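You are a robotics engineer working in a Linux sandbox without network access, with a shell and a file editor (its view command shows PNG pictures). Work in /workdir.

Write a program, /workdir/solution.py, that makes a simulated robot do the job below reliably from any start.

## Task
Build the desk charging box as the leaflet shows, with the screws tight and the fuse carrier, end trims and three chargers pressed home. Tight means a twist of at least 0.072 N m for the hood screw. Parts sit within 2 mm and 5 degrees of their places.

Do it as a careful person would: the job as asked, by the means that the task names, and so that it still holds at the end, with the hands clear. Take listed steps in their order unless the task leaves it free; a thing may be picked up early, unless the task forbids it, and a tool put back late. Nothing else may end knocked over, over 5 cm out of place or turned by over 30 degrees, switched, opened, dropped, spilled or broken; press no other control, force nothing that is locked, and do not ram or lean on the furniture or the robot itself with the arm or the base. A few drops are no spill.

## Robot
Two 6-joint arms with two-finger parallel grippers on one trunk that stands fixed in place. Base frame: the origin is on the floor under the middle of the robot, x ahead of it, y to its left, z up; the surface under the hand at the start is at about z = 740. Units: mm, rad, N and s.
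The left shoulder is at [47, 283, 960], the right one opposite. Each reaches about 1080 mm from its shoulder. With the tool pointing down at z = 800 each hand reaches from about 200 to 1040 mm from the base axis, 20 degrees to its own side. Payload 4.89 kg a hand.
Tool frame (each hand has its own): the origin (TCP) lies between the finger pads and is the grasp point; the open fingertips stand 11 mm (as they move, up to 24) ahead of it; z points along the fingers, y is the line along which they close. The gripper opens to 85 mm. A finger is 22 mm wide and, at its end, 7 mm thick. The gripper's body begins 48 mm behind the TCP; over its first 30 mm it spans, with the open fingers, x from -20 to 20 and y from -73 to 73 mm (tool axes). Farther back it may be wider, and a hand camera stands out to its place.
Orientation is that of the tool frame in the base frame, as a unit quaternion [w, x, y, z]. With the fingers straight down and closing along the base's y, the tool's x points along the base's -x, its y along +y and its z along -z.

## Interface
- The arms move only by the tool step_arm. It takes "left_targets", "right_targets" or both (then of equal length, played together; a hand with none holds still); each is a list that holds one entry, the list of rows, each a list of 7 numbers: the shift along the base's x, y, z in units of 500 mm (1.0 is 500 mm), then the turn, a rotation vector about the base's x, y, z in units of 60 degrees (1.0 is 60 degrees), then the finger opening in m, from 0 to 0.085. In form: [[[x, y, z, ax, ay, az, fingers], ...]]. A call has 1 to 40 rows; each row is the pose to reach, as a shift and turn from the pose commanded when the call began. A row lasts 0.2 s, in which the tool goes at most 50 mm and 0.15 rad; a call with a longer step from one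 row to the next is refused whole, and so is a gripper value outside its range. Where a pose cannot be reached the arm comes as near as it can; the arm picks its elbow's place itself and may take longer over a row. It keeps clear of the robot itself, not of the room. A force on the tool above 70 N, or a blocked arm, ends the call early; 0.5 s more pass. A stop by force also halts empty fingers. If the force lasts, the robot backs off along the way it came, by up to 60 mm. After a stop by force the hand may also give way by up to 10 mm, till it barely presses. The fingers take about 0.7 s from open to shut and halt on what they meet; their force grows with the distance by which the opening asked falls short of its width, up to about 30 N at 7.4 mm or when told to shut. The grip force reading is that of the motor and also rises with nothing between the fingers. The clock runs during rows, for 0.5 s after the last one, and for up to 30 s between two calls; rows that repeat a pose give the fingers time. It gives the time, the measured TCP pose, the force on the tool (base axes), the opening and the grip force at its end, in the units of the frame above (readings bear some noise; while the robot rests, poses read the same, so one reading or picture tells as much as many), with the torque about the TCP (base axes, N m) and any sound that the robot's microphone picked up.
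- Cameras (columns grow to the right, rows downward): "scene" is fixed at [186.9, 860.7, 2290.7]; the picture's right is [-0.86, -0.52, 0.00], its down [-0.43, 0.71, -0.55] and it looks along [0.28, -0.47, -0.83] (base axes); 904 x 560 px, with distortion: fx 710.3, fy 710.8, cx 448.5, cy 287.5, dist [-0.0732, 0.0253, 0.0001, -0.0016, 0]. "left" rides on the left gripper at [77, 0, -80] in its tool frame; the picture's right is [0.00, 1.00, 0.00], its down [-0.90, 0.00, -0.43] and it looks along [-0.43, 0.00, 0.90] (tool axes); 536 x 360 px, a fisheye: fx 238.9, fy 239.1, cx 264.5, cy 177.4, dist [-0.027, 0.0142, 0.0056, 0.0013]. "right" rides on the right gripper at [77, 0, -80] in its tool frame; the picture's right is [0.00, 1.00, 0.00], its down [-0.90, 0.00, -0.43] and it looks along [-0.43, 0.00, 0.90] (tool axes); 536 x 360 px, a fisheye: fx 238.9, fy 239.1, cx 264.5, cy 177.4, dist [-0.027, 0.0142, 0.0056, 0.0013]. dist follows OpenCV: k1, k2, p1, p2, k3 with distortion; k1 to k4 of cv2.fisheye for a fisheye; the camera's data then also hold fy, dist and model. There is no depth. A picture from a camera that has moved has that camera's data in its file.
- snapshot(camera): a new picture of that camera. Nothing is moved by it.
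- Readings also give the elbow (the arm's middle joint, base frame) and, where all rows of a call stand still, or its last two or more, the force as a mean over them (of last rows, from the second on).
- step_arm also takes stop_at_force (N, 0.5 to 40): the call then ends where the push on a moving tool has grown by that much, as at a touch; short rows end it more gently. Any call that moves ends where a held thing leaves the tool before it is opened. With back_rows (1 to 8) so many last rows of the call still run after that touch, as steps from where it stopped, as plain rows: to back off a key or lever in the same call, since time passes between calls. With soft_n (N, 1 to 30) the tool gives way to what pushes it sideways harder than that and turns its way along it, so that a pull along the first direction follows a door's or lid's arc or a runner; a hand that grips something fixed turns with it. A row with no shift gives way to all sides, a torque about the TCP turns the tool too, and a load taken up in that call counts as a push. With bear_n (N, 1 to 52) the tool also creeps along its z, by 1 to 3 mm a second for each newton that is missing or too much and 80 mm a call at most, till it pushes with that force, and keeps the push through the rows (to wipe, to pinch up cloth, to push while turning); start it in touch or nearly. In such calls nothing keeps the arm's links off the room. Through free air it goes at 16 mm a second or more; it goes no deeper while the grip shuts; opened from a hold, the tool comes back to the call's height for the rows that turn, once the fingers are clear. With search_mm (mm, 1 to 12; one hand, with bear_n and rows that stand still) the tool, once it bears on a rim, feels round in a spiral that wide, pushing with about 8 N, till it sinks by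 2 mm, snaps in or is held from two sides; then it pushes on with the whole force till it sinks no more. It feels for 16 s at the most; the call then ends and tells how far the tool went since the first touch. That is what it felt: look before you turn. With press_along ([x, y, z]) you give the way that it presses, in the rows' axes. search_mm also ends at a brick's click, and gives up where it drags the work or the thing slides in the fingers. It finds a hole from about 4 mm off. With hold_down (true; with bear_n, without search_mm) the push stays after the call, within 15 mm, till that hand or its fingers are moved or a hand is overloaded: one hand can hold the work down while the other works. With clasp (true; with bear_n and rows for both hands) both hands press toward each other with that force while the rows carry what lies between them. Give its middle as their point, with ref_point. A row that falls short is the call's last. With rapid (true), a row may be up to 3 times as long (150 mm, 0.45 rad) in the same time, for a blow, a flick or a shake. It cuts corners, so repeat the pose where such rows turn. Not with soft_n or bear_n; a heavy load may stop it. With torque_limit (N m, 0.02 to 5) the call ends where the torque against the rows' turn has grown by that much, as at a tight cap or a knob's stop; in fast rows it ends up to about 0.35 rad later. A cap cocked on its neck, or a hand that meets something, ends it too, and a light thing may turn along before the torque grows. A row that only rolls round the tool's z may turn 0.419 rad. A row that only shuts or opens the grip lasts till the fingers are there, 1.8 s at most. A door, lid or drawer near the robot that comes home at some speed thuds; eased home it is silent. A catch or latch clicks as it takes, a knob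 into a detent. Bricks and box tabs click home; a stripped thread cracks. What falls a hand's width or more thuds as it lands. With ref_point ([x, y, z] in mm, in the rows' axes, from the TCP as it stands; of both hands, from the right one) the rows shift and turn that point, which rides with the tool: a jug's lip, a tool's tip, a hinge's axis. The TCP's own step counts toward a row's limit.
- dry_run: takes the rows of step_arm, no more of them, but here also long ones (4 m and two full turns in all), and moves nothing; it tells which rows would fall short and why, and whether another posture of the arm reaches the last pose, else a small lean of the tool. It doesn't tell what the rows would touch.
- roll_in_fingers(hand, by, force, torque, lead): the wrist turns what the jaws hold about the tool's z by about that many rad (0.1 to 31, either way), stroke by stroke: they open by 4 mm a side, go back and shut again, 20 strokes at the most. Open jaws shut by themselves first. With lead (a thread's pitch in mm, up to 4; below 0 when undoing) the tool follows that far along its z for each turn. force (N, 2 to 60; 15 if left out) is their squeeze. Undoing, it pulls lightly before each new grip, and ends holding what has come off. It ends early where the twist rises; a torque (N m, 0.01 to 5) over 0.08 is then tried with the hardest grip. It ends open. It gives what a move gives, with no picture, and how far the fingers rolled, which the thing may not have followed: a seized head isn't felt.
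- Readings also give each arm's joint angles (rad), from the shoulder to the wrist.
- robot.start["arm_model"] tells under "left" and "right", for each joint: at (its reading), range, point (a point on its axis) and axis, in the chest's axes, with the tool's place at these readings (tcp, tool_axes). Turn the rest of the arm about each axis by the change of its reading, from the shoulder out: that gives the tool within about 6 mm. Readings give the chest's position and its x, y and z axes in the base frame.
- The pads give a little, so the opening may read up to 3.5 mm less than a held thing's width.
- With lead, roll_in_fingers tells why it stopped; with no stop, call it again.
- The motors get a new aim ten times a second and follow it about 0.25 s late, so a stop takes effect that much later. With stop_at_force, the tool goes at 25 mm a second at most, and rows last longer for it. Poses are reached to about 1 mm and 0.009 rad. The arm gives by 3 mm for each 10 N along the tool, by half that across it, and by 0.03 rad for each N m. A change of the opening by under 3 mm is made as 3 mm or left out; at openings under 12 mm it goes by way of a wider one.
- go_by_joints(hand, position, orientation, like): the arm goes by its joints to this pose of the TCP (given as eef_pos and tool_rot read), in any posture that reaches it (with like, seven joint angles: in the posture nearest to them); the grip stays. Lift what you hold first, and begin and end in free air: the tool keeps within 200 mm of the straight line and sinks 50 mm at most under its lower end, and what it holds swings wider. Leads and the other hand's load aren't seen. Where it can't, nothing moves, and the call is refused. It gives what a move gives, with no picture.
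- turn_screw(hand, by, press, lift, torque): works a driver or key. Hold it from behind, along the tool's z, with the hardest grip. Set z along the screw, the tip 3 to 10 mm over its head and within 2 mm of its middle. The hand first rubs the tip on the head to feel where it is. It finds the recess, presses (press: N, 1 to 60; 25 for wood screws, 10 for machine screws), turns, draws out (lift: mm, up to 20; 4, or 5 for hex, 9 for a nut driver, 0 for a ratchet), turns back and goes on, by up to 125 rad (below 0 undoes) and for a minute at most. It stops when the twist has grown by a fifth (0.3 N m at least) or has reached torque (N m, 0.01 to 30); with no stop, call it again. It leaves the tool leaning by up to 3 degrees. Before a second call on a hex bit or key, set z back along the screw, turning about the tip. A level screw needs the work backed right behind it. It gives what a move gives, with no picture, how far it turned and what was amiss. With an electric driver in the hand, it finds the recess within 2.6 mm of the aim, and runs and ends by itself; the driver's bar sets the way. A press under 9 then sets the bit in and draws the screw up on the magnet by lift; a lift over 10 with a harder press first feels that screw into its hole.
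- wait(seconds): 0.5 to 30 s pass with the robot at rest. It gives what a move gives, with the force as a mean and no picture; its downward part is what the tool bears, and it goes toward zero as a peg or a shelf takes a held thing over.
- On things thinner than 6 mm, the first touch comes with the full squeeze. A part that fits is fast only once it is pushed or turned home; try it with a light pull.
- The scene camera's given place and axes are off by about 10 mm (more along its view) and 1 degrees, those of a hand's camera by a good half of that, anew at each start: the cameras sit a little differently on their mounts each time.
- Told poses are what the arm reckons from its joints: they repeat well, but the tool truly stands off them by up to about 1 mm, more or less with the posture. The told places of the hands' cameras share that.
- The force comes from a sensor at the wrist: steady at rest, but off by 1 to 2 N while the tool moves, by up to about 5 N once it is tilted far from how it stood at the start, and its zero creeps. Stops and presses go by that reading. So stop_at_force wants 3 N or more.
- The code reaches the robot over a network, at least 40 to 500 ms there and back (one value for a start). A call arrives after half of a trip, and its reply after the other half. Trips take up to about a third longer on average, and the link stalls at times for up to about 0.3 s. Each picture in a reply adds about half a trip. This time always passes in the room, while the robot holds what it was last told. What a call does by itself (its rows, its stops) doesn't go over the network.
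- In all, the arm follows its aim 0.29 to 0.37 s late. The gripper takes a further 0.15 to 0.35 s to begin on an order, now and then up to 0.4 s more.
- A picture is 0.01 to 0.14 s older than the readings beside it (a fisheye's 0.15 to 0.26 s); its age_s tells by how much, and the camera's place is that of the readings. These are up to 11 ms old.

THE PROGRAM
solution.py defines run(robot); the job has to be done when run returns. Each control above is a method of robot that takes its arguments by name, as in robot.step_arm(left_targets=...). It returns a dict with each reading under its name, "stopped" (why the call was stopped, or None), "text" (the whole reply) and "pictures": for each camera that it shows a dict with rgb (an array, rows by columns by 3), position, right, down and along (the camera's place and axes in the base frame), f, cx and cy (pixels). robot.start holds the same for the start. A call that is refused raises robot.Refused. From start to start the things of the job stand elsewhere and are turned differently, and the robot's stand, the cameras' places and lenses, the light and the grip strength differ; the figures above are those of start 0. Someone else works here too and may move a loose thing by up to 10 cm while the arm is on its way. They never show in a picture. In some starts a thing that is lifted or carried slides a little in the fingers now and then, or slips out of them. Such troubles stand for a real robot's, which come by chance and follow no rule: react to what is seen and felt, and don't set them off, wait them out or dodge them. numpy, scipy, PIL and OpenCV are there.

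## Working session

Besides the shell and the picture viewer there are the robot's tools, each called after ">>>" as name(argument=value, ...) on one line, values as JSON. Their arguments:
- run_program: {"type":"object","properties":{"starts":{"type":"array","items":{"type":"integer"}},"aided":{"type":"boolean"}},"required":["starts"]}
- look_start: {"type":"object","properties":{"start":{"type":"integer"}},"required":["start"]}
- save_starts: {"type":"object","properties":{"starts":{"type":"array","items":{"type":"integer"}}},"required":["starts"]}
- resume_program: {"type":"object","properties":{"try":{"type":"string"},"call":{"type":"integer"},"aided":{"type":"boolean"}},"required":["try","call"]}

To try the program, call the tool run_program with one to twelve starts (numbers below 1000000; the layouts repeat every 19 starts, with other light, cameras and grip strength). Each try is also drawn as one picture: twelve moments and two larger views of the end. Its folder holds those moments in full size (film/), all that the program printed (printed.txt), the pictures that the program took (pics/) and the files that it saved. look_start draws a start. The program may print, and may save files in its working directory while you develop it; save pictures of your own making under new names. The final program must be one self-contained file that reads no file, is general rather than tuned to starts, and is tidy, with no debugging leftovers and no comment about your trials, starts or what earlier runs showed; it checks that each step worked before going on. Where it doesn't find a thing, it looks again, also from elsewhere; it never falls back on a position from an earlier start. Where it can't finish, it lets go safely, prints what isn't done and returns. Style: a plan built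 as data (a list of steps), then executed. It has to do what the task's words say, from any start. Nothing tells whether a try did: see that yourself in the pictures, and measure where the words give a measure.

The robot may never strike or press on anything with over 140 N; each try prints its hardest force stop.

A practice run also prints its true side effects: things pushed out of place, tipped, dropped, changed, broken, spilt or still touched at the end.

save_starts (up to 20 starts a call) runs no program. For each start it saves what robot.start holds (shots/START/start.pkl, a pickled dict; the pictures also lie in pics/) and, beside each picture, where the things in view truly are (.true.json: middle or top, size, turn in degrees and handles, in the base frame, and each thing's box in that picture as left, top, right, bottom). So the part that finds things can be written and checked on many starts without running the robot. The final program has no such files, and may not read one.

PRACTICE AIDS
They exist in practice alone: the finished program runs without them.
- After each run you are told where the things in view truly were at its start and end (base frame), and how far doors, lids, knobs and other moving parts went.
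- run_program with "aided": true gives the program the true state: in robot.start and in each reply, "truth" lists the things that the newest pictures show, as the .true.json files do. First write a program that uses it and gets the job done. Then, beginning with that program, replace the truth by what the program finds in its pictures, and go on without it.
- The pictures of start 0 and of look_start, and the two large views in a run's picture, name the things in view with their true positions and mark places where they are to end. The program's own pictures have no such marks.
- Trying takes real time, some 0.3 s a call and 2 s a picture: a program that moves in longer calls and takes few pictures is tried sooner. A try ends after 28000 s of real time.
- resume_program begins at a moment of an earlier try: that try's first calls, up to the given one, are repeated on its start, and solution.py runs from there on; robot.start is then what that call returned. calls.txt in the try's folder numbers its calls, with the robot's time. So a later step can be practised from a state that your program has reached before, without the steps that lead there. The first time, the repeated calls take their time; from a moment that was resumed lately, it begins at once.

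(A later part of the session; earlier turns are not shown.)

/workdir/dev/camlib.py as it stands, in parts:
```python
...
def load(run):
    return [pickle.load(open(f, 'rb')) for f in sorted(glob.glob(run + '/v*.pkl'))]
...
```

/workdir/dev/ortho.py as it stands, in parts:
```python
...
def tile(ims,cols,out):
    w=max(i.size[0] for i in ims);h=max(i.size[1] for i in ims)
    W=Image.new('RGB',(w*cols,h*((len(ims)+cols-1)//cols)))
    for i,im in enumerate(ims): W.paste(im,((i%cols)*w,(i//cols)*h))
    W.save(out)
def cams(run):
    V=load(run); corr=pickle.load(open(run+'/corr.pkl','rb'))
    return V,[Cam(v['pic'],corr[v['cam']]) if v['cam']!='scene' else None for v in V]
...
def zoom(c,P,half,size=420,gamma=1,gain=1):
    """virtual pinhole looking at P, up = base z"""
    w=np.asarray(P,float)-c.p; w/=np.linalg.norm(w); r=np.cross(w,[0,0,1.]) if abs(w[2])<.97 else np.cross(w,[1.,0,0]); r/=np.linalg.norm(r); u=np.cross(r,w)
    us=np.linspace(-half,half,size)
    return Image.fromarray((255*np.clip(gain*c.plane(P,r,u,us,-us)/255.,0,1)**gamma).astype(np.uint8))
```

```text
right to [ 640. -400. 1060.] -> [640.3, -399.8, 1060.4] F [-0.2, 0.4, -0.4] w 85.3 stop None t 65.0 real 2.0 []

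start 15: the program ran to its end; ended at 82 s after 44 calls; force stops 0; side effects: none; picture: runs/006_start15/film.png
truly, at the start (base frame, mm): charging box foot middle [549.0, -78.0, 762.0], turned -45.0 degrees; green busbar middle [747.0, -115.0, 767.0], turned -90.0 degrees; brown busbar middle [783.0, -115.0, 771.0], turned -90.0 degrees; blue busbar middle [819.0, -115.0, 771.0], turned -90.0 degrees; fuse block middle [585.0, 275.0, 759.0], turned 9.0 degrees; switch module middle [734.0, 317.0, 774.0], turned 105.0 degrees; socket module middle [847.0, 281.0, 772.0], turned -94.0 degrees; socket module middle [842.0, 216.0, 772.0], turned -94.0 degrees; socket module middle [676.0, 257.0, 772.0], turned -6.0 degrees; usb module middle [746.0, 153.0, 772.0], turned 66.0 degrees; window hood middle [883.0, -115.0, 775.0], turned -90.0 degrees; fuse carrier middle [616.0, 186.0, 758.0], turned 177.0 degrees; hood screw middle [640.0, -380.0, 760.0], turned -90.0 degrees; hood screw middle [640.0, -414.0, 760.0], turned -90.0 degrees; hood screw middle [640.0, -448.0, 760.0], turned -90.0 degrees; end trim middle [697.0, -400.0, 758.0], turned 0.0 degrees
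truly, at the end (base frame, mm): charging box foot middle [549.0, -78.0, 762.0], turned -45.0 degrees; green busbar middle [747.0, -115.0, 767.0], turned -90.0 degrees; brown busbar middle [783.0, -115.0, 771.0], turned -90.0 degrees; blue busbar middle [819.0, -115.0, 771.0], turned -90.0 degrees; fuse block middle [585.0, 275.0, 759.0], turned 9.0 degrees; switch module middle [734.0, 317.0, 774.0], turned 105.0 degrees; socket module middle [847.0, 281.0, 772.0], turned -94.0 degrees; socket module middle [842.0, 216.0, 772.0], turned -94.0 degrees; socket module middle [676.0, 257.0, 772.0], turned -6.0 degrees; usb module middle [746.0, 153.0, 772.0], turned 66.0 degrees; window hood middle [883.0, -115.0, 775.0], turned -90.0 degrees; fuse carrier middle [616.0, 186.0, 758.0], turned 177.0 degrees; hood screw middle [640.0, -380.0, 760.0], turned -90.0 degrees; hood screw middle [640.0, -414.0, 760.0], turned -90.0 degrees; hood screw middle [640.0, -448.0, 760.0], turned -90.0 degrees; end trim middle [697.0, -400.0, 758.0], turned 0.0 degrees
t survey real 1.3
left to [ 660.  100. 1040.] -> [659.8, 100.3, 1039.8] F [0.8, 0.3, -0.5] w 85.3 stop None t 14.2 real 1.4 []
snap 4 left survey real 0.9
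snap 5 left survey real 1.2
left to [527.1 -18.  877.7] -> [527.2, -18.4, 877.8] F [0.4, 0.0, 0.0] w 85.3 stop None t 18.1 real 1.1 []
snap 6 left cal real 1.3
left to [583.1 -18.  875. ] -> [582.8, -17.7, 875.4] F [0.2, -0.1, 0.8] w 85.3 stop None t 20.9 real 1.0 []
snap 7 left cal real 0.9
left to [549.1 -17.4 879.6] -> [549.4, -17.2, 879.5] F [-0.1, 0.3, 0.5] w 85.3 stop None t 25.2 real 2.2 []
snap 8 left cal real 1.5
left to [531.5  -7.9 907.3] -> [533.4, -7.0, 906.2] F [-0.3, -0.1, 0.1] w 85.3 stop None t 28.9 real 1.8 []
snap 9 left cal real 1.1
left to [463.4 -18.  883.5] -> [463.5, -18.0, 883.1] F [0.6, -0.4, -0.1] w 85.3 stop None t 34.9 real 2.9 []
snap 10 left cal real 1.7
left to [549.1 -18.6 879.6] -> [548.3, -19.0, 880.0] F [0.7, -0.4, 0.0] w 85.3 stop None t 39.2 real 2.2 []
snap 11 left cal real 1.3
left to [ 640.  400. 1060.] -> [640.4, 400.7, 1059.9] F [0.9, -0.4, 0.7] w 85.3 stop None t 43.2 real 2.1 []
right to [ 820. -400. 1030.] -> [819.6, -399.5, 1029.7] F [-0.2, 0.1, 0.1] w 85.3 stop None t 45.7 real 1.9 []
snap 12 right survey real 1.0
right to [ 820. -150. 1030.] -> [820.2, -150.3, 1030.5] F [-0.3, 0.1, -0.1] w 85.3 stop None t 49.1 real 1.5 []
snap 13 right survey real 1.8
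right to [ 660. -100. 1040.] -> [660.2, -100.6, 1040.1] F [-0.4, 0.1, 0.3] w 85.3 stop None t 52.1 real 1.8 []
snap 14 right survey real 2.3
snap 15 right survey real 1.9
right to [ 527.1 -138.   877.7] -> [526.8, -138.1, 877.5] F [-0.3, 0.1, -0.2] w 85.3 stop None t 55.8 real 1.6 []
snap 16 right cal real 3.4
right to [ 583.1 -138.   875. ] -> [583.0, -137.7, 874.8] F [-0.4, -1.2, -0.6] w 85.3 stop None t 58.8 real 1.5 []
snap 17 right cal real 2.2
right to [ 549.1 -138.6  879.6] -> [549.4, -138.8, 880.2] F [0.3, 0.1, -0.1] w 85.3 stop None t 63.1 real 3.1 []
snap 18 right cal real 2.2
right to [ 531.5 -148.1  907.3] -> [531.5, -147.6, 907.0] F [0.2, 1.7, 0.8] w 85.3 stop None t 67.0 real 2.4 []
snap 19 right cal real 1.9
right to [ 463.4 -138.   883.5] -> [463.9, -138.4, 883.5] F [-0.6, 1.6, 0.6] w 85.3 stop None t 73.0 real 4.7 []
snap 20 right cal real 3.9
right to [ 549.1 -137.4  879.6] -> [548.8, -137.5, 879.4] F [-0.9, 0.1, -0.2] w 85.3 stop None t 77.5 real 3.0 []
snap 21 right cal real 2.4
right to [ 640. -400. 1060.] -> [640.1, -399.5, 1060.1] F [-0.8, 1.2, 0.4] w 85.3 stop None t 81.6 real 1.8 []

start 17: the program ran to its end; ended at 80 s after 44 calls; force stops 0; side effects: none; picture: runs/006_start17/film.png
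truly, at the start (base frame, mm): charging box foot middle [678.0, 42.0, 762.0], turned -75.0 degrees; green busbar middle [797.0, 35.0, 767.0], turned -90.0 degrees; brown busbar middle [833.0, 35.0, 771.0], turned -90.0 degrees; blue busbar middle [869.0, 35.0, 771.0], turned -90.0 degrees; fuse block middle [900.0, 348.0, 765.0], turned 50.0 degrees; switch module middle [813.0, 400.0, 774.0], turned 46.0 degrees; socket module middle [848.0, 483.0, 766.0], turned 18.0 degrees; socket module middle [728.0, 513.0, 762.0], turned 95.0 degrees; socket module middle [939.0, 488.0, 766.0], turned 128.0 degrees; usb module middle [751.0, 297.0, 772.0], turned 93.0 degrees; window hood middle [935.0, 93.0, 775.0], turned 92.0 degrees; fuse carrier middle [690.0, 353.0, 758.0], turned -45.0 degrees; hood screw middle [784.0, -260.0, 756.0], turned 148.0 degrees; hood screw middle [690.0, -264.0, 760.0], turned -90.0 degrees; hood screw middle [753.0, -298.0, 756.0], turned 165.0 degrees; hood screw middle [692.0, -400.0, 756.0], turned -54.0 degrees
truly, at the end (base frame, mm): charging box foot middle [678.0, 42.0, 762.0], turned -75.0 degrees; green busbar middle [797.0, 35.0, 767.0], turned -90.0 degrees; brown busbar middle [833.0, 35.0, 771.0], turned -90.0 degrees; blue busbar middle [869.0, 35.0, 771.0], turned -90.0 degrees; fuse block middle [900.0, 348.0, 765.0], turned 50.0 degrees; switch module middle [813.0, 400.0, 774.0], turned 46.0 degrees; socket module middle [848.0, 483.0, 766.0], turned 18.0 degrees; socket module middle [728.0, 513.0, 762.0], turned 95.0 degrees; socket module middle [939.0, 488.0, 766.0], turned 128.0 degrees; usb module middle [751.0, 297.0, 772.0], turned 93.0 degrees; window hood middle [935.0, 93.0, 775.0], turned 92.0 degrees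; fuse carrier middle [690.0, 353.0, 758.0], turned -45.0 degrees; hood screw middle [784.0, -260.0, 756.0], turned 148.0 degrees; hood screw middle [690.0, -264.0, 760.0], turned -90.0 degrees; hood screw middle [753.0, -298.0, 756.0], turned 165.0 degrees; hood screw middle [692.0, -400.0, 756.0], turned -54.0 degrees
real 1.5 []
snap 3 left survey real 1.8
left to [ 660.  100. 1040.] -> [659.7, 100.0, 1040.5] F [-0.2, 0.1, 0.0] w 85.1 stop None t 14.2 real 1.4 []
snap 4 left survey real 1.5
snap 5 left survey real 1.8
left to [656.1 102.  877.7] -> [656.5, 101.8, 877.7] F [0.2, -0.1, 0.4] w 85.1 stop None t 17.7 real 1.3 []
snap 6 left cal real 1.4
left to [712.1 102.  875. ] -> [711.7, 102.0, 874.4] F [0.3, -0.2, 0.5] w 85.1 stop None t 20.6 real 1.1 []
snap 7 left cal real 1.1
left to [678.1 102.6 879.6] -> [678.4, 102.3, 880.4] F [0.1, 0.1, -0.4] w 85.1 stop None t 24.9 real 2.2 []
snap 8 left cal real 2.2
left to [660.5 112.1 907.3] -> [660.5, 112.6, 907.1] F [0.1, 0.2, -0.3] w 85.1 stop None t 28.7 real 1.8 []
snap 9 left cal real 1.3
left to [592.4 102.  883.5] -> [592.5, 101.3, 883.4] F [-0.2, -0.2, 0.1] w 85.1 stop None t 34.5 real 2.9 []
snap 10 left cal real 2.1
left to [678.1 101.4 879.6] -> [678.3, 102.1, 879.4] F [0.0, -0.1, 0.6] w 85.1 stop None t 38.7 real 2.1 []
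snap 11 left cal real 1.2
left to [ 640.  400. 1060.] -> [639.3, 400.1, 1060.2] F [0.1, -0.2, 0.2] w 85.1 stop None t 42.8 real 2.2 []
right to [ 820. -400. 1030.] -> [820.0, -399.7, 1029.6] F [0.1, 0.4, -0.4] w 85.1 stop None t 45.2 real 2.2 []
snap 12 right survey real 1.3
right to [ 820. -150. 1030.] -> [820.2, -150.2, 1029.7] F [0.0, -0.2, -0.4] w 85.1 stop None t 48.5 real 1.7 []
snap 13 right survey real 1.6
right to [ 660. -100. 1040.] -> [659.8, -100.0, 1040.0] F [-0.2, 0.6, -0.3] w 85.1 stop None t 51.3 real 1.2 []
snap 14 right survey real 1.2
snap 15 right survey real 1.2
right to [656.1 -18.  877.7] -> [656.4, -17.7, 877.9] F [0.0, 0.1, 0.2] w 85.1 stop None t 55.0 real 1.7 []
snap 16 right cal real 1.3
right to [712.1 -18.  875. ] -> [712.1, -18.2, 875.0] F [-1.3, 0.8, 1.6] w 85.1 stop None t 57.9 real 1.1 []
snap 17 right cal real 0.9
right to [678.1 -18.6 879.6] -> [678.2, -18.3, 880.0] F [0.4, -0.5, 0.0] w 85.1 stop None t 62.0 real 1.5 []
snap 18 right cal real 1.3
right to [660.5 -28.1 907.3] -> [660.5, -28.4, 907.0] F [0.4, -0.4, -2.2] w 85.1 stop None t 65.9 real 1.3 []
snap 19 right cal real 1.1
right to [592.4 -18.  883.5] -> [591.8, -18.1, 883.2] F [-0.6, 0.2, -2.2] w 85.1 stop None t 72.0 real 2.1 []
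snap 20 right cal real 1.4
right to [678.1 -17.4 879.6] -> [678.1, -17.1, 880.1] F [-1.1, 0.2, -0.4] w 85.1 stop None t 76.2 real 1.6 []
snap 21 right cal real 1.1
right to [ 640. -400. 1060.] -> [640.2, -400.3, 1059.9] F [-0.4, 0.7, -0.7] w 85.1 stop None t 80.1 real 1.7 []
```

```bash
cd /workdir; ls runs; df -h . | tail -1
```

```text
002_start1
003_start1
004_start0
006_start1
006_start10
006_start11
006_start12
006_start13
006_start15
006_start17
006_start2
006_start3
006_start5
006_start6
006_start8
/dev/vda        252G  2.0G   80G   3% /
```

```bash
cd /workdir; ls; ls dev runs; cat dev/xbase.py; cat dev/camlib.py; cat dev/ortho.py; cat dev/sheet.py
```

```text
dev
pics
runs
shots
solution.py
start0
dev:
ba.py
camlib.py
ortho.py
sheet.py
x1.py
x2.py
x3.py
xbase.py

runs:
002_start1
003_start1
004_start0
006_start1
006_start10
006_start11
006_start12
006_start13
006_start15
006_start17
006_start2
006_start3
006_start5
006_start6
006_start8
import numpy as np, pickle, time
from scipy.spatial.transform import Rotation as Rot

DOWN = np.diag([-1.0, 1.0, -1.0])
def Rz(a): return Rot.from_euler('z', a, degrees=True).as_matrix()
def Ry(a): return Rot.from_euler('y', a, degrees=True).as_matrix()
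def Rx(a): return Rot.from_euler('x', a, degrees=True).as_matrix()
def q2R(q): return Rot.from_quat([q[1], q[2], q[3], q[0]]).as_matrix()

class X:
    def __init__(s, robot):
        s.r = robot; s.last = robot.start; s.n = 0
        s.p = {h: np.array(robot.start[h + '_eef_pos']) for h in ('left', 'right')}
        s.R = {h: q2R(robot.start[h + '_tool_rot']) for h in ('left', 'right')}
        s.g = {h: robot.start[h + '_gripper_width'] for h in ('left', 'right')}
    def move(s, h, p=None, R=None, g=None, step=45, hold=1, **kw):
        p = s.p[h] if p is None else np.array(p, float); R = s.R[h] if R is None else R
        g = min(85, s.g[h] if g is None else g)
        d = p - s.p[h]; w = Rot.from_matrix(R @ s.R[h].T).as_rotvec()
        n = int(max(1, np.ceil(np.linalg.norm(d) / step), np.ceil(np.linalg.norm(w) / 0.14)))
        rows = [list(d * min(1, k / n) / 500) + list(w * min(1, k / n) / (np.pi / 3)) + [g / 1000] for k in range(1, n + 1 + hold)]
        t = time.time()
        o = s.r.step_arm(**{h + '_targets': [rows]}, **kw)
        s.last = o; s.p[h] = p; s.R[h] = R; s.g[h] = g
        print(h, 'to', p.round(1), '->', o[h + '_eef_pos'], 'F', o[h + '_wrist_force'], 'w', o[h + '_gripper_width'], 'stop', o['stopped'], 't', o['time'], 'real %.1f' % (time.time() - t), list(o.get('pictures', {})))
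        dev = np.linalg.norm(np.array(o[h + '_eef_pos']) - p)
        if o['stopped'] or dev > 2.5:
            print([l for l in o['text'].split('\n') if not l.startswith(('left_', 'right_', 'chest', 'time'))])
        if kw.get('keep') is None:
            s.p[h] = np.array(o[h + '_eef_pos']); s.R[h] = q2R(o[h + '_tool_rot'])
        return o
    def snap(s, cam, name=None):
        t = time.time()
        o = s.r.snapshot(camera=cam)
        rec = dict(pic=o['pictures'][cam], cam=cam, truth=o.get('truth'), name=name)
        if cam != 'scene':
            rec['p'] = s.last[cam + '_eef_pos']; rec['q'] = s.last[cam + '_tool_rot']; rec['w'] = s.last[cam + '_gripper_width']; rec['j'] = s.last[cam + '_joint angles']
        pickle.dump(rec, open('v%03d.pkl' % s.n, 'wb'))
        print('snap', s.n, cam, name, 'real %.1f' % (time.time() - t))
        s.n += 1
        return o
    def look(s, h, target, dist, yaw=0, pitch=0, name=None):
        """camera axis through target; pitch 0: tool straight down"""
        R = Rz(yaw) @ Ry(pitch) @ DOWN
        along = R @ np.array([-0.43, 0, 0.903])
        p = np.array(target) - along * dist - R @ np.array([77, 0, -80.])
        if p[2] < 805: p = p - along * (805 - p[2]) / -along[2]
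        s.move(h, p, R, hold=2)
        return s.snap(h, name)
import numpy as np, pickle, glob, cv2
from scipy.spatial.transform import Rotation as Rot
class Cam:
    def __init__(s, pic, corr=np.zeros(6)):
        s.rgb = pic['rgb']; s.pic = pic
        R = np.column_stack([pic['right'], pic['down'], pic['along']]).astype(float)
        u, _, vt = np.linalg.svd(R); s.R0 = u @ vt; s.p0 = np.array(pic['position'], float)
        s.f = np.array([pic['f'], pic['fy']]); s.c = np.array([pic['cx'], pic['cy']]); s.k = np.array(pic['dist'], float)
        s.set(corr)
    def set(s, corr):
        s.R = s.R0 @ Rot.from_rotvec(corr[3:6]).as_matrix(); s.p = s.p0 + s.R0 @ corr[:3]
    def projc(s, c):
        r = np.hypot(c[..., 0], c[..., 1]) + 1e-9; t = np.arctan2(r, c[..., 2]); t2 = t * t; k = s.k
        d = t * (1 + t2 * (k[0] + t2 * (k[1] + t2 * (k[2] + t2 * k[3]))))
        return c[..., :2] * (d / r)[..., None] * s.f + s.c
    def proj(s, P): return s.projc((np.asarray(P, float) - s.p) @ s.R)
    def rayc(s, uv):
        m = (np.asarray(uv, float) - s.c) / s.f; d = np.hypot(m[..., 0], m[..., 1]) + 1e-9; t = d.copy(); k = s.k
        for _ in range(8):
            t2 = t * t; t = d / (1 + t2 * (k[0] + t2 * (k[1] + t2 * (k[2] + t2 * k[3]))))
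        return np.concatenate([m * (np.sin(t) / d)[..., None], np.cos(t)[..., None]], -1)
    def ray(s, uv): return s.rayc(uv) @ s.R.T
    def hit(s, uv, z):
        r = s.ray(uv); return s.p + r * ((z - s.p[2]) / r[..., 2])[..., None]
    def plane(s, o, eu, ev, us, vs):
        P = np.asarray(o, float) + us[None, :, None] * np.asarray(eu, float) + vs[:, None, None] * np.asarray(ev, float)
        uv = s.proj(P).astype(np.float32)
        return cv2.remap(s.rgb, uv[..., 0], uv[..., 1], cv2.INTER_CUBIC)
def load(run):
    return [pickle.load(open(f, 'rb')) for f in sorted(glob.glob(run + '/v*.pkl'))]
def triangulate(cams, uvs):
    A = np.zeros((3, 3)); b = np.zeros(3)
    for c, uv in zip(cams, uvs):
        r = c.ray(np.array(uv, float)); M = np.eye(3) - np.outer(r, r); A += M; b += M @ c.p
    return np.linalg.solve(A, b)
import sys; sys.path.insert(0,'/workdir/dev')
from camlib import *
from PIL import Image, ImageDraw
def grid_img(img, us, vs, step=10, label=''):
    im=Image.fromarray(img); d=ImageDraw.Draw(im,'RGBA')
    for u in np.arange(np.ceil(min(us)/step)*step,max(us),step):
        x=(u-us[0])/(us[1]-us[0]); d.line([(x,0),(x,len(vs))],fill=(255,255,0,50)); d.text((x+1,0),'%g'%u,fill=(255,255,0,255))
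    for v in np.arange(np.ceil(min(vs)/step)*step,max(vs),step):
        y=(v-vs[0])/(vs[1]-vs[0]); d.line([(0,y),(len(us),y)],fill=(255,255,0,50)); d.text((0,y+1),'%g'%v,fill=(255,255,0,255))
    d.text((30,12),label,fill=(0,255,255,255))
    return im
def tile(ims,cols,out):
    w=max(i.size[0] for i in ims);h=max(i.size[1] for i in ims)
    W=Image.new('RGB',(w*cols,h*((len(ims)+cols-1)//cols)))
    for i,im in enumerate(ims): W.paste(im,((i%cols)*w,(i//cols)*h))
    W.save(out)
def cams(run):
    V=load(run); corr=pickle.load(open(run+'/corr.pkl','rb'))
    return V,[Cam(v['pic'],corr[v['cam']]) if v['cam']!='scene' else None for v in V]
def frame(c,yaw):
    a=np.radians(yaw); return np.array(c,float),np.array([np.cos(a),np.sin(a),0]),np.array([-np.sin(a),np.cos(a),0]),np.array([0,0,1.])
def zoom(c,P,half,size=420,gamma=1,gain=1):
    """virtual pinhole looking at P, up = base z"""
    w=np.asarray(P,float)-c.p; w/=np.linalg.norm(w); r=np.cross(w,[0,0,1.]) if abs(w[2])<.97 else np.cross(w,[1.,0,0]); r/=np.linalg.norm(r); u=np.cross(r,w)
    us=np.linspace(-half,half,size)
    return Image.fromarray((255*np.clip(gain*c.plane(P,r,u,us,-us)/255.,0,1)**gamma).astype(np.uint8))
import sys, pickle, numpy as np
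from PIL import Image, ImageDraw
run, out, scale, cols = sys.argv[1], sys.argv[2], float(sys.argv[3]), int(sys.argv[4])
ims=[]
for k in sys.argv[5:]:
    crop=None
    if ':' in k: k,c=k.split(':'); crop=tuple(map(int,c.split(',')))
    r=pickle.load(open(f'{run}/v{int(k):03d}.pkl','rb'))
    im=Image.fromarray(r['pic']['rgb'])
    if crop: im=im.crop(crop)
    im=im.resize((int(im.width*scale),int(im.height*scale)),Image.LANCZOS)
    ImageDraw.Draw(im).text((3,3),k,fill=(255,255,0))
    ims.append(im)
w=max(i.width for i in ims);h=max(i.height for i in ims)
W=Image.new('RGB',(w*cols,h*((len(ims)+cols-1)//cols)))
for i,im in enumerate(ims): W.paste(im,((i%cols)*w,(i//cols)*h))
W.save(out)
```

View /workdir/start0/pics/000_scene.png

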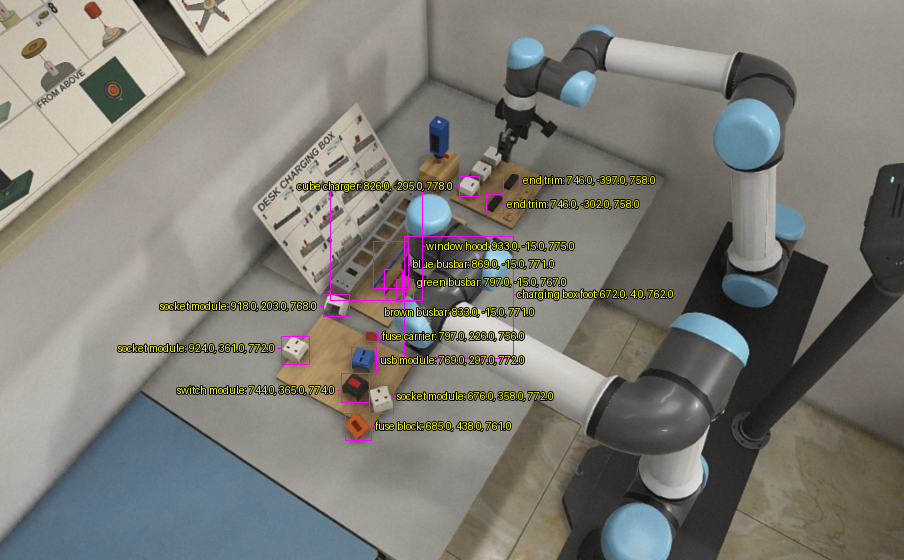

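```bash
cd /workdir; ls pics runs/004_start0 | head -150 | tr '\n' ' '; python3 -c "
import sys; sys.path.insert(0,'dev')
from ortho import *
V,C=cams('runs/004_start0')
for i,v in enumerate(V): print(i,v['cam'][0],v['name'],np.round(v.get('p',[0])).astype(int).tolist(),end=' | ')
print()
import json
for t in json.load(open('shots/0/pics/000_scene.true.json'))['things'] if False else []: print(t)
import glob
print(glob.glob('shots/0/*')+glob.glob('shots/0/*/*'))
"
```

```text
pics: a.png sc0.png sc12.png sc16.png sc4.png sc8.png  runs/004_start0: calls.txt corr.pkl film film.png pics printed.txt solution.py v000.pkl v001.pkl v002.pkl v003.pkl v004.pkl v005.pkl v006.pkl v007.pkl v008.pkl v009.pkl v010.pkl v011.pkl v012.pkl v013.pkl v014.pkl v015.pkl v016.pkl v017.pkl v018.pkl v019.pkl v020.pkl v021.pkl v022.pkl v023.pkl v024.pkl v025.pkl v026.pkl v027.pkl v028.pkl v029.pkl v030.pkl v031.pkl v032.pkl v033.pkl v034.pkl v035.pkl v036.pkl v037.pkl v038.pkl v039.pkl v040.pkl v041.pkl v042.pkl v043.pkl v044.pkl v045.pkl v046.pkl v047.pkl v048.pkl v049.pkl v050.pkl v051.pkl v052.pkl v053.pkl v054.pkl v055.pkl v056.pkl v057.pkl v058.pkl v059.pkl v060.pkl v061.pkl v062.pkl v063.pkl v064.pkl v065.pkl v066.pkl v067.pkl v068.pkl v069.pkl v070.pkl v071.pkl v072.pkl v073.pkl v074.pkl v075.pkl v076.pkl v077.pkl v078.pkl v079.pkl v080.pkl v081.pkl v082.pkl v083.pkl v084.pkl v085.pkl v086.pkl v087.pkl v088.pkl v089.pkl v090.pkl v091.pkl v092.pkl v093.pkl v094.pkl v095.pkl 0 l cal [746, 300, 907] | 1 l cal [813, 300, 907] | 2 l cal [824, 300, 903] | 3 l cal [774, 295, 910] | 4 l cal [780, 265, 906] | 5 l cal [780, 334, 907] | 6 l cal [756, 323, 907] | 7 l cal [803, 324, 987] | 8 l cal [775, 305, 911] | 9 l cal [780, 336, 907] | 10 l cal [780, 265, 907] | 11 l cal [756, 276, 907] | 12 l cal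 [695, 300, 886] | 13 l part [729, 438, 824] | 14 l part [700, 480, 825] | 15 l part [701, 396, 825] | 16 l part [721, 358, 824] | 17 l part [691, 400, 825] | 18 l part [692, 315, 825] | 19 l part [789, 365, 825] | 20 l part [759, 407, 826] | 21 l part [759, 323, 825] | 22 l part [814, 296, 825] | 23 l part [785, 340, 825] | 24 l part [784, 255, 825] | 25 l part [842, 226, 825] | 26 l part [812, 268, 825] | 27 l part [812, 184, 825] | 28 l part [954, 202, 825] | 29 l part [934, 245, 825] | 30 l part [934, 160, 824] | 31 l part [969, 361, 826] | 32 l part [940, 403, 825] | 33 l part [939, 319, 825] | 34 l foot [745, 190, 804] | 35 l foot [742, 140, 805] | 36 l foot [738, 90, 806] | 37 l foot [735, 40, 805] | 38 l foot [731, -10, 805] | 39 l foot [728, -60, 805] | 40 l foot [724, -110, 806] | 41 l foot [720, -161, 805] | 42 l foot [718, -199, 804] | 43 l footside [632, -170, 820] | 44 l footside [638, -80, 820] | 45 l footside [645, 0, 820] | 46 l footside [650, 80, 820] | 47 l footside [656, 170, 820] | 48 l footalong [684, 171, 834] | 49 l footalong [676, 60, 834] | 50 l footalong [668, -59, 835] | 51 l footalong [660, -169, 834] | 52 l bars [870, 110, 824] | 53 l bars [870, -16, 825] | 54 l bars [869, -18, 825] | 55 l barside [806, 110, 839] | 56 l barside [805, -15, 838] | 57 l hood [930, 127, 851] | 58 l hood [929, 123, 850] | 59 l hood [928, 118, 850] | 60 r cal [685, -330, 907] | 61 r cal [754, -329, 906] | 62 r cal [789, -330, 893] | 63 r cal [714, -335, 910] | 64 r cal [720, -364, 906] | 65 r cal [720, -296, 908] | 66 r cal [743, -306, 987] | 67 r cal [715, -325, 911] | 68 r cal [720, -295, 907] | 69 r cal [720, -364, 907] | 70 r cal [634, -330, 885] | 71 r part [734, -290, 821] | 72 r part [706, -248, 822] | 73 r part [705, -332, 822] | 74 r part [735, -360, 821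] | 75 r part [706, -318, 822] | 76 r part [706, -403, 822] | 77 r part [696, -459, 822] | 78 r part [666, -416, 822] | 79 r part [666, -502, 822] | 80 r part [791, -302, 822] | 81 r part [762, -260, 822] | 82 r part [761, -345, 822] | 83 r part [791, -397, 822] | 84 r part [762, -355, 822] | 85 r part [761, -440, 822] | 86 r charger [776, -295, 847] | 87 r charger [776, -360, 847] | 88 r charger [848, -295, 842] | 89 r driver [805, -320, 951] | 90 r driver [835, -401, 952] | 91 r driver [834, -240, 952] | 92 r driver [904, -320, 1068] | 93 r hood [937, -170, 864] | 94 r hood [915, -99, 869] | 95 s None [0] | 
['shots/0/start.pkl', 'shots/0/pics', 'shots/0/pics/000_scene.png', 'shots/0/pics/000_left.json', 'shots/0/pics/000_left.png', 'shots/0/pics/000_scene.json', 'shots/0/pics/000_scene.true.json', 'shots/0/pics/000_right.true.json', 'shots/0/pics/000_right.png', 'shots/0/pics/000_left.true.json', 'shots/0/pics/000_right.json']
```

```bash
cd /workdir; python3 dev/sheet.py runs/004_start0 pics/a.png 1.0 3 13 16 19 22 25 28 86 88 89 92 57 93; python3 -c "
import json
d=json.load(open('shots/0/pics/000_scene.true.json'))
for t in d['things']: print(t)
print({k:v for k,v in d.items() if k!='things'})
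"
```

```text
{'name': 'charging box foot', 'centre': [672.0, 4.0, 762.0], 'size': [392.0, 68.0, 44.0], 'yaw': -94.0, 'tilt': 0, 'foot_top_z': [740.0, 784.0], 'box': [404, 236, 513, 358]}
{'name': 'green busbar', 'centre': [797.0, -15.0, 767.0], 'size': [253.0, 5.0, 10.0], 'yaw': -90.0, 'tilt': 0, 'foot_top_z': [762.0, 772.0], 'box': [396, 279, 413, 301]}
{'name': 'brown busbar', 'centre': [833.0, -15.0, 771.0], 'size': [253.0, 5.0, 18.0], 'yaw': -90.0, 'tilt': 0, 'foot_top_z': [762.0, 780.0], 'box': [384, 269, 402, 295]}
{'name': 'blue busbar', 'centre': [869.0, -15.0, 771.0], 'size': [253.0, 5.0, 18.0], 'yaw': -90.0, 'tilt': 0, 'foot_top_z': [762.0, 780.0], 'box': [373, 241, 408, 288]}
{'name': 'fuse block', 'centre': [685.0, 438.0, 761.0], 'size': [38.0, 45.0, 26.0], 'yaw': -110.0, 'tilt': 22, 'foot_top_z': [739.0, 783.0], 'box': [345, 413, 371, 440]}
{'name': 'switch module', 'centre': [744.0, 365.0, 774.0], 'size': [45.0, 45.0, 45.0], 'yaw': -91.0, 'tilt': 0, 'foot_top_z': [752.0, 797.0], 'box': [341, 373, 369, 402]}
{'name': 'socket module', 'centre': [676.0, 358.0, 772.0], 'size': [45.0, 45.0, 41.0], 'yaw': -128.0, 'tilt': 0, 'foot_top_z': [752.0, 793.0], 'box': [369, 385, 393, 413]}
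{'name': 'socket module', 'centre': [924.0, 361.0, 772.0], 'size': [45.0, 45.0, 41.0], 'yaw': -175.0, 'tilt': 0, 'foot_top_z': [752.0, 793.0], 'box': [281, 336, 309, 364]}
{'name': 'socket module', 'centre': [918.0, 203.0, 768.0], 'size': [45.0, 45.0, 41.0], 'yaw': -79.0, 'tilt': 63, 'foot_top_z': [738.0, 797.0], 'box': [323, 294, 349, 316]}
{'name': 'usb module', 'centre': [769.0, 297.0, 772.0], 'size': [45.0, 45.0, 41.0], 'yaw': 105.0, 'tilt': 0, 'foot_top_z': [752.0, 793.0], 'box': [351, 347, 376, 373]}
{'name': 'window hood', 'centre': [933.0, -15.0, 775.0], 'size': [364.0, 58.0, 46.0], 'yaw': -90.0, 'tilt': 0, 'foot_top_z': [752.0, 798.0], 'box': [330, 189, 422, 300]}
{'name': 'fuse carrier', 'centre': [797.0, 226.0, 756.0], 'size': [12.0, 26.0, 29.0], 'yaw': -87.0, 'tilt': 56, 'foot_top_z': [739.0, 773.0], 'box': [365, 331, 378, 341]}
{'name': 'hood screw', 'centre': [651.0, -459.0, 743.0], 'size': [9.0, 9.0, 16.0], 'yaw': 125.0, 'tilt': 78, 'foot_top_z': [736.0, 751.0]}
{'name': 'end trim', 'centre': [746.0, -302.0, 758.0], 'size': [22.0, 56.0, 12.0], 'yaw': 0.0, 'tilt': 0, 'foot_top_z': [752.0, 764.0], 'box': [486, 194, 503, 213]}
{'name': 'end trim', 'centre': [746.0, -397.0, 758.0], 'size': [22.0, 56.0, 12.0], 'yaw': 0.0, 'tilt': 0, 'foot_top_z': [752.0, 764.0], 'box': [503, 173, 519, 191]}
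{'name': 'cube charger', 'centre': [826.0, -295.0, 778.0], 'size': [43.0, 44.0, 48.0], 'yaw': -90.0, 'tilt': 0, 'foot_top_z': [754.0, 802.0], 'box': [459, 176, 479, 196]}
{'time_s': 0.0}
```

View /workdir/pics/a.png

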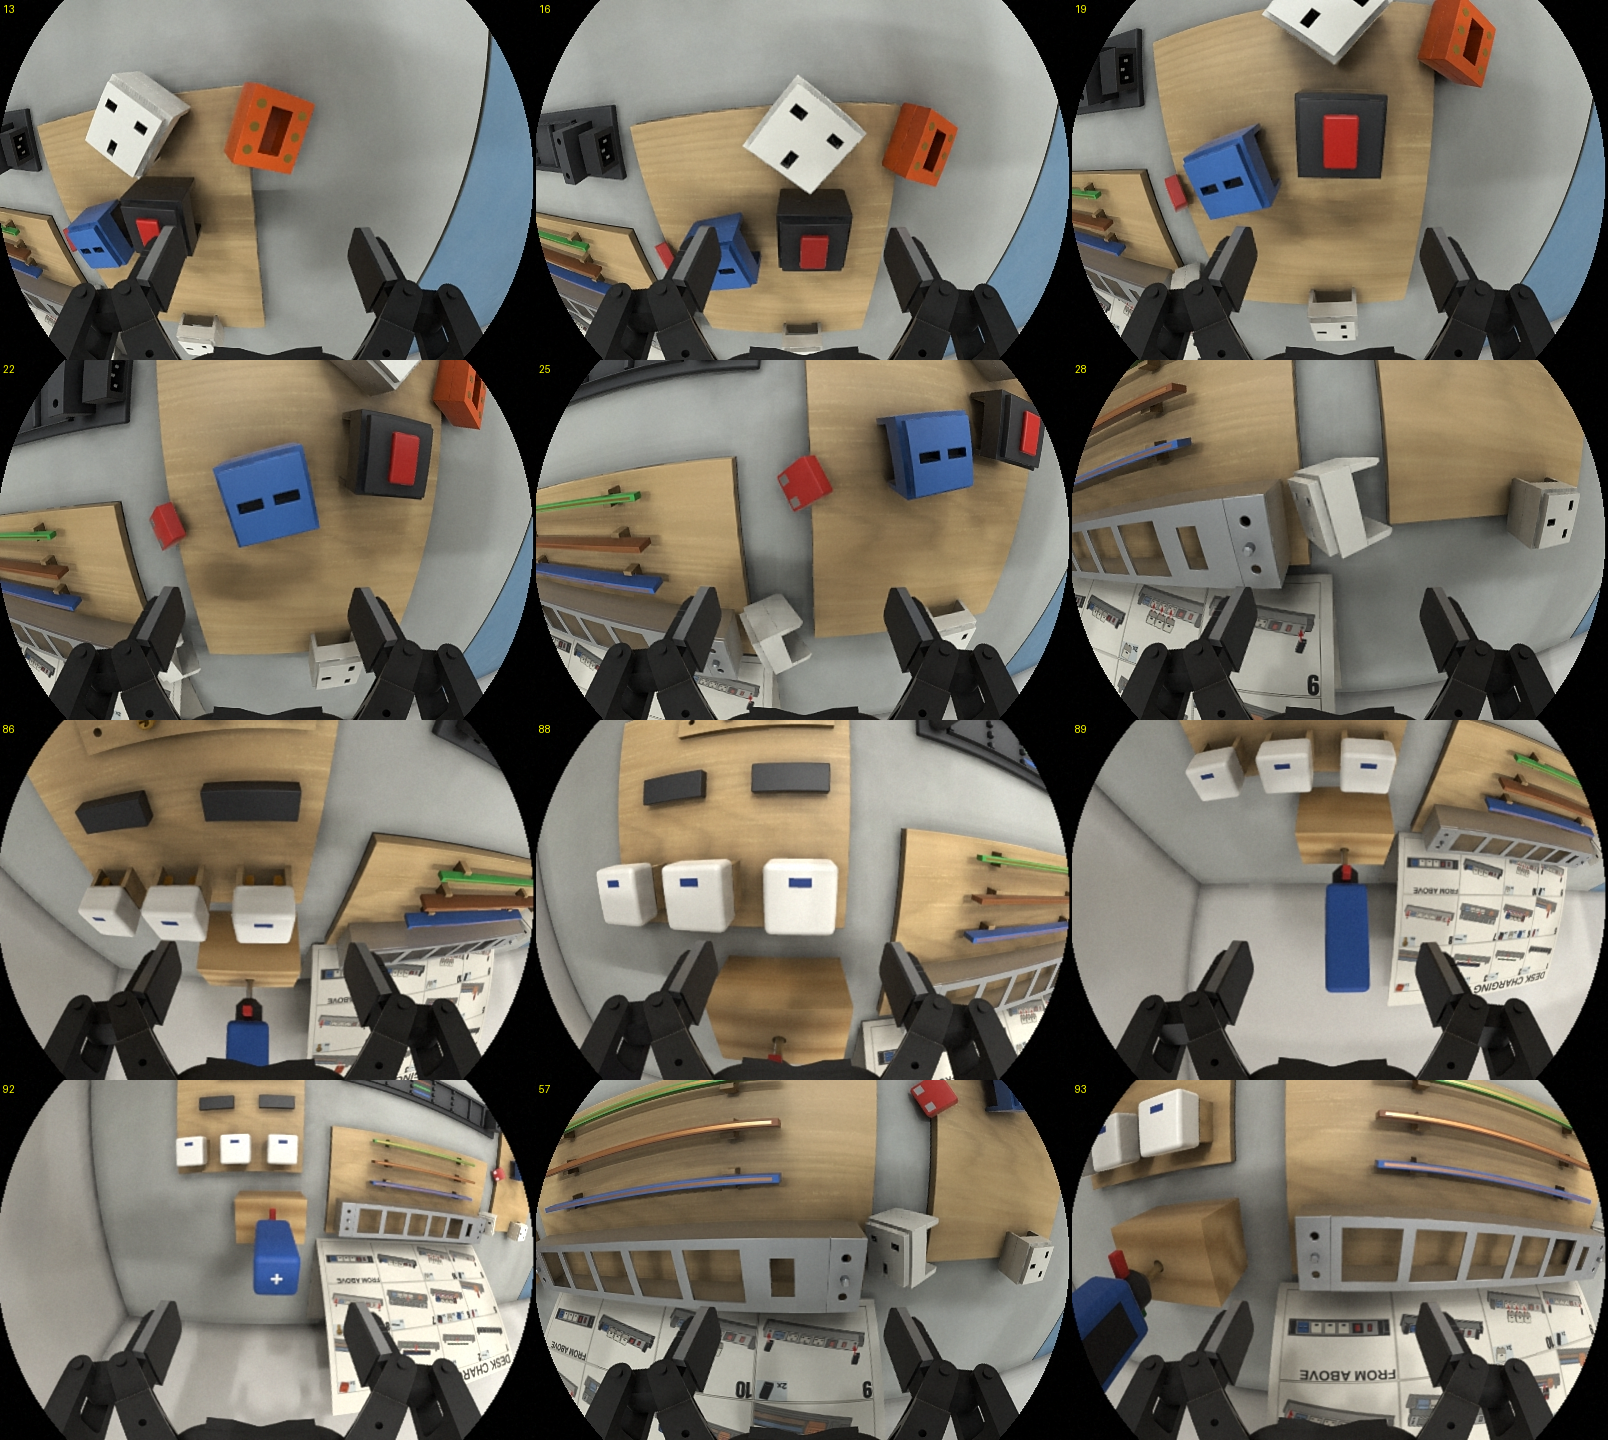

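```bash
cd /workdir; python3 - <<'E'
import sys; sys.path.insert(0,'dev')
from ortho import *
V,C=cams('runs/004_start0')
ims=[]
for i,P,h in [(93,(1010,-150,770),70),(94,(1010,-150,770),70),(94,(1030,-60,830),130),(59,(1030,60,830),130)]:
    ims.append(zoom(C[i],P,h,size=700))
tile(ims,2,'pics/a.png')
E
```

```text
(no output)
```

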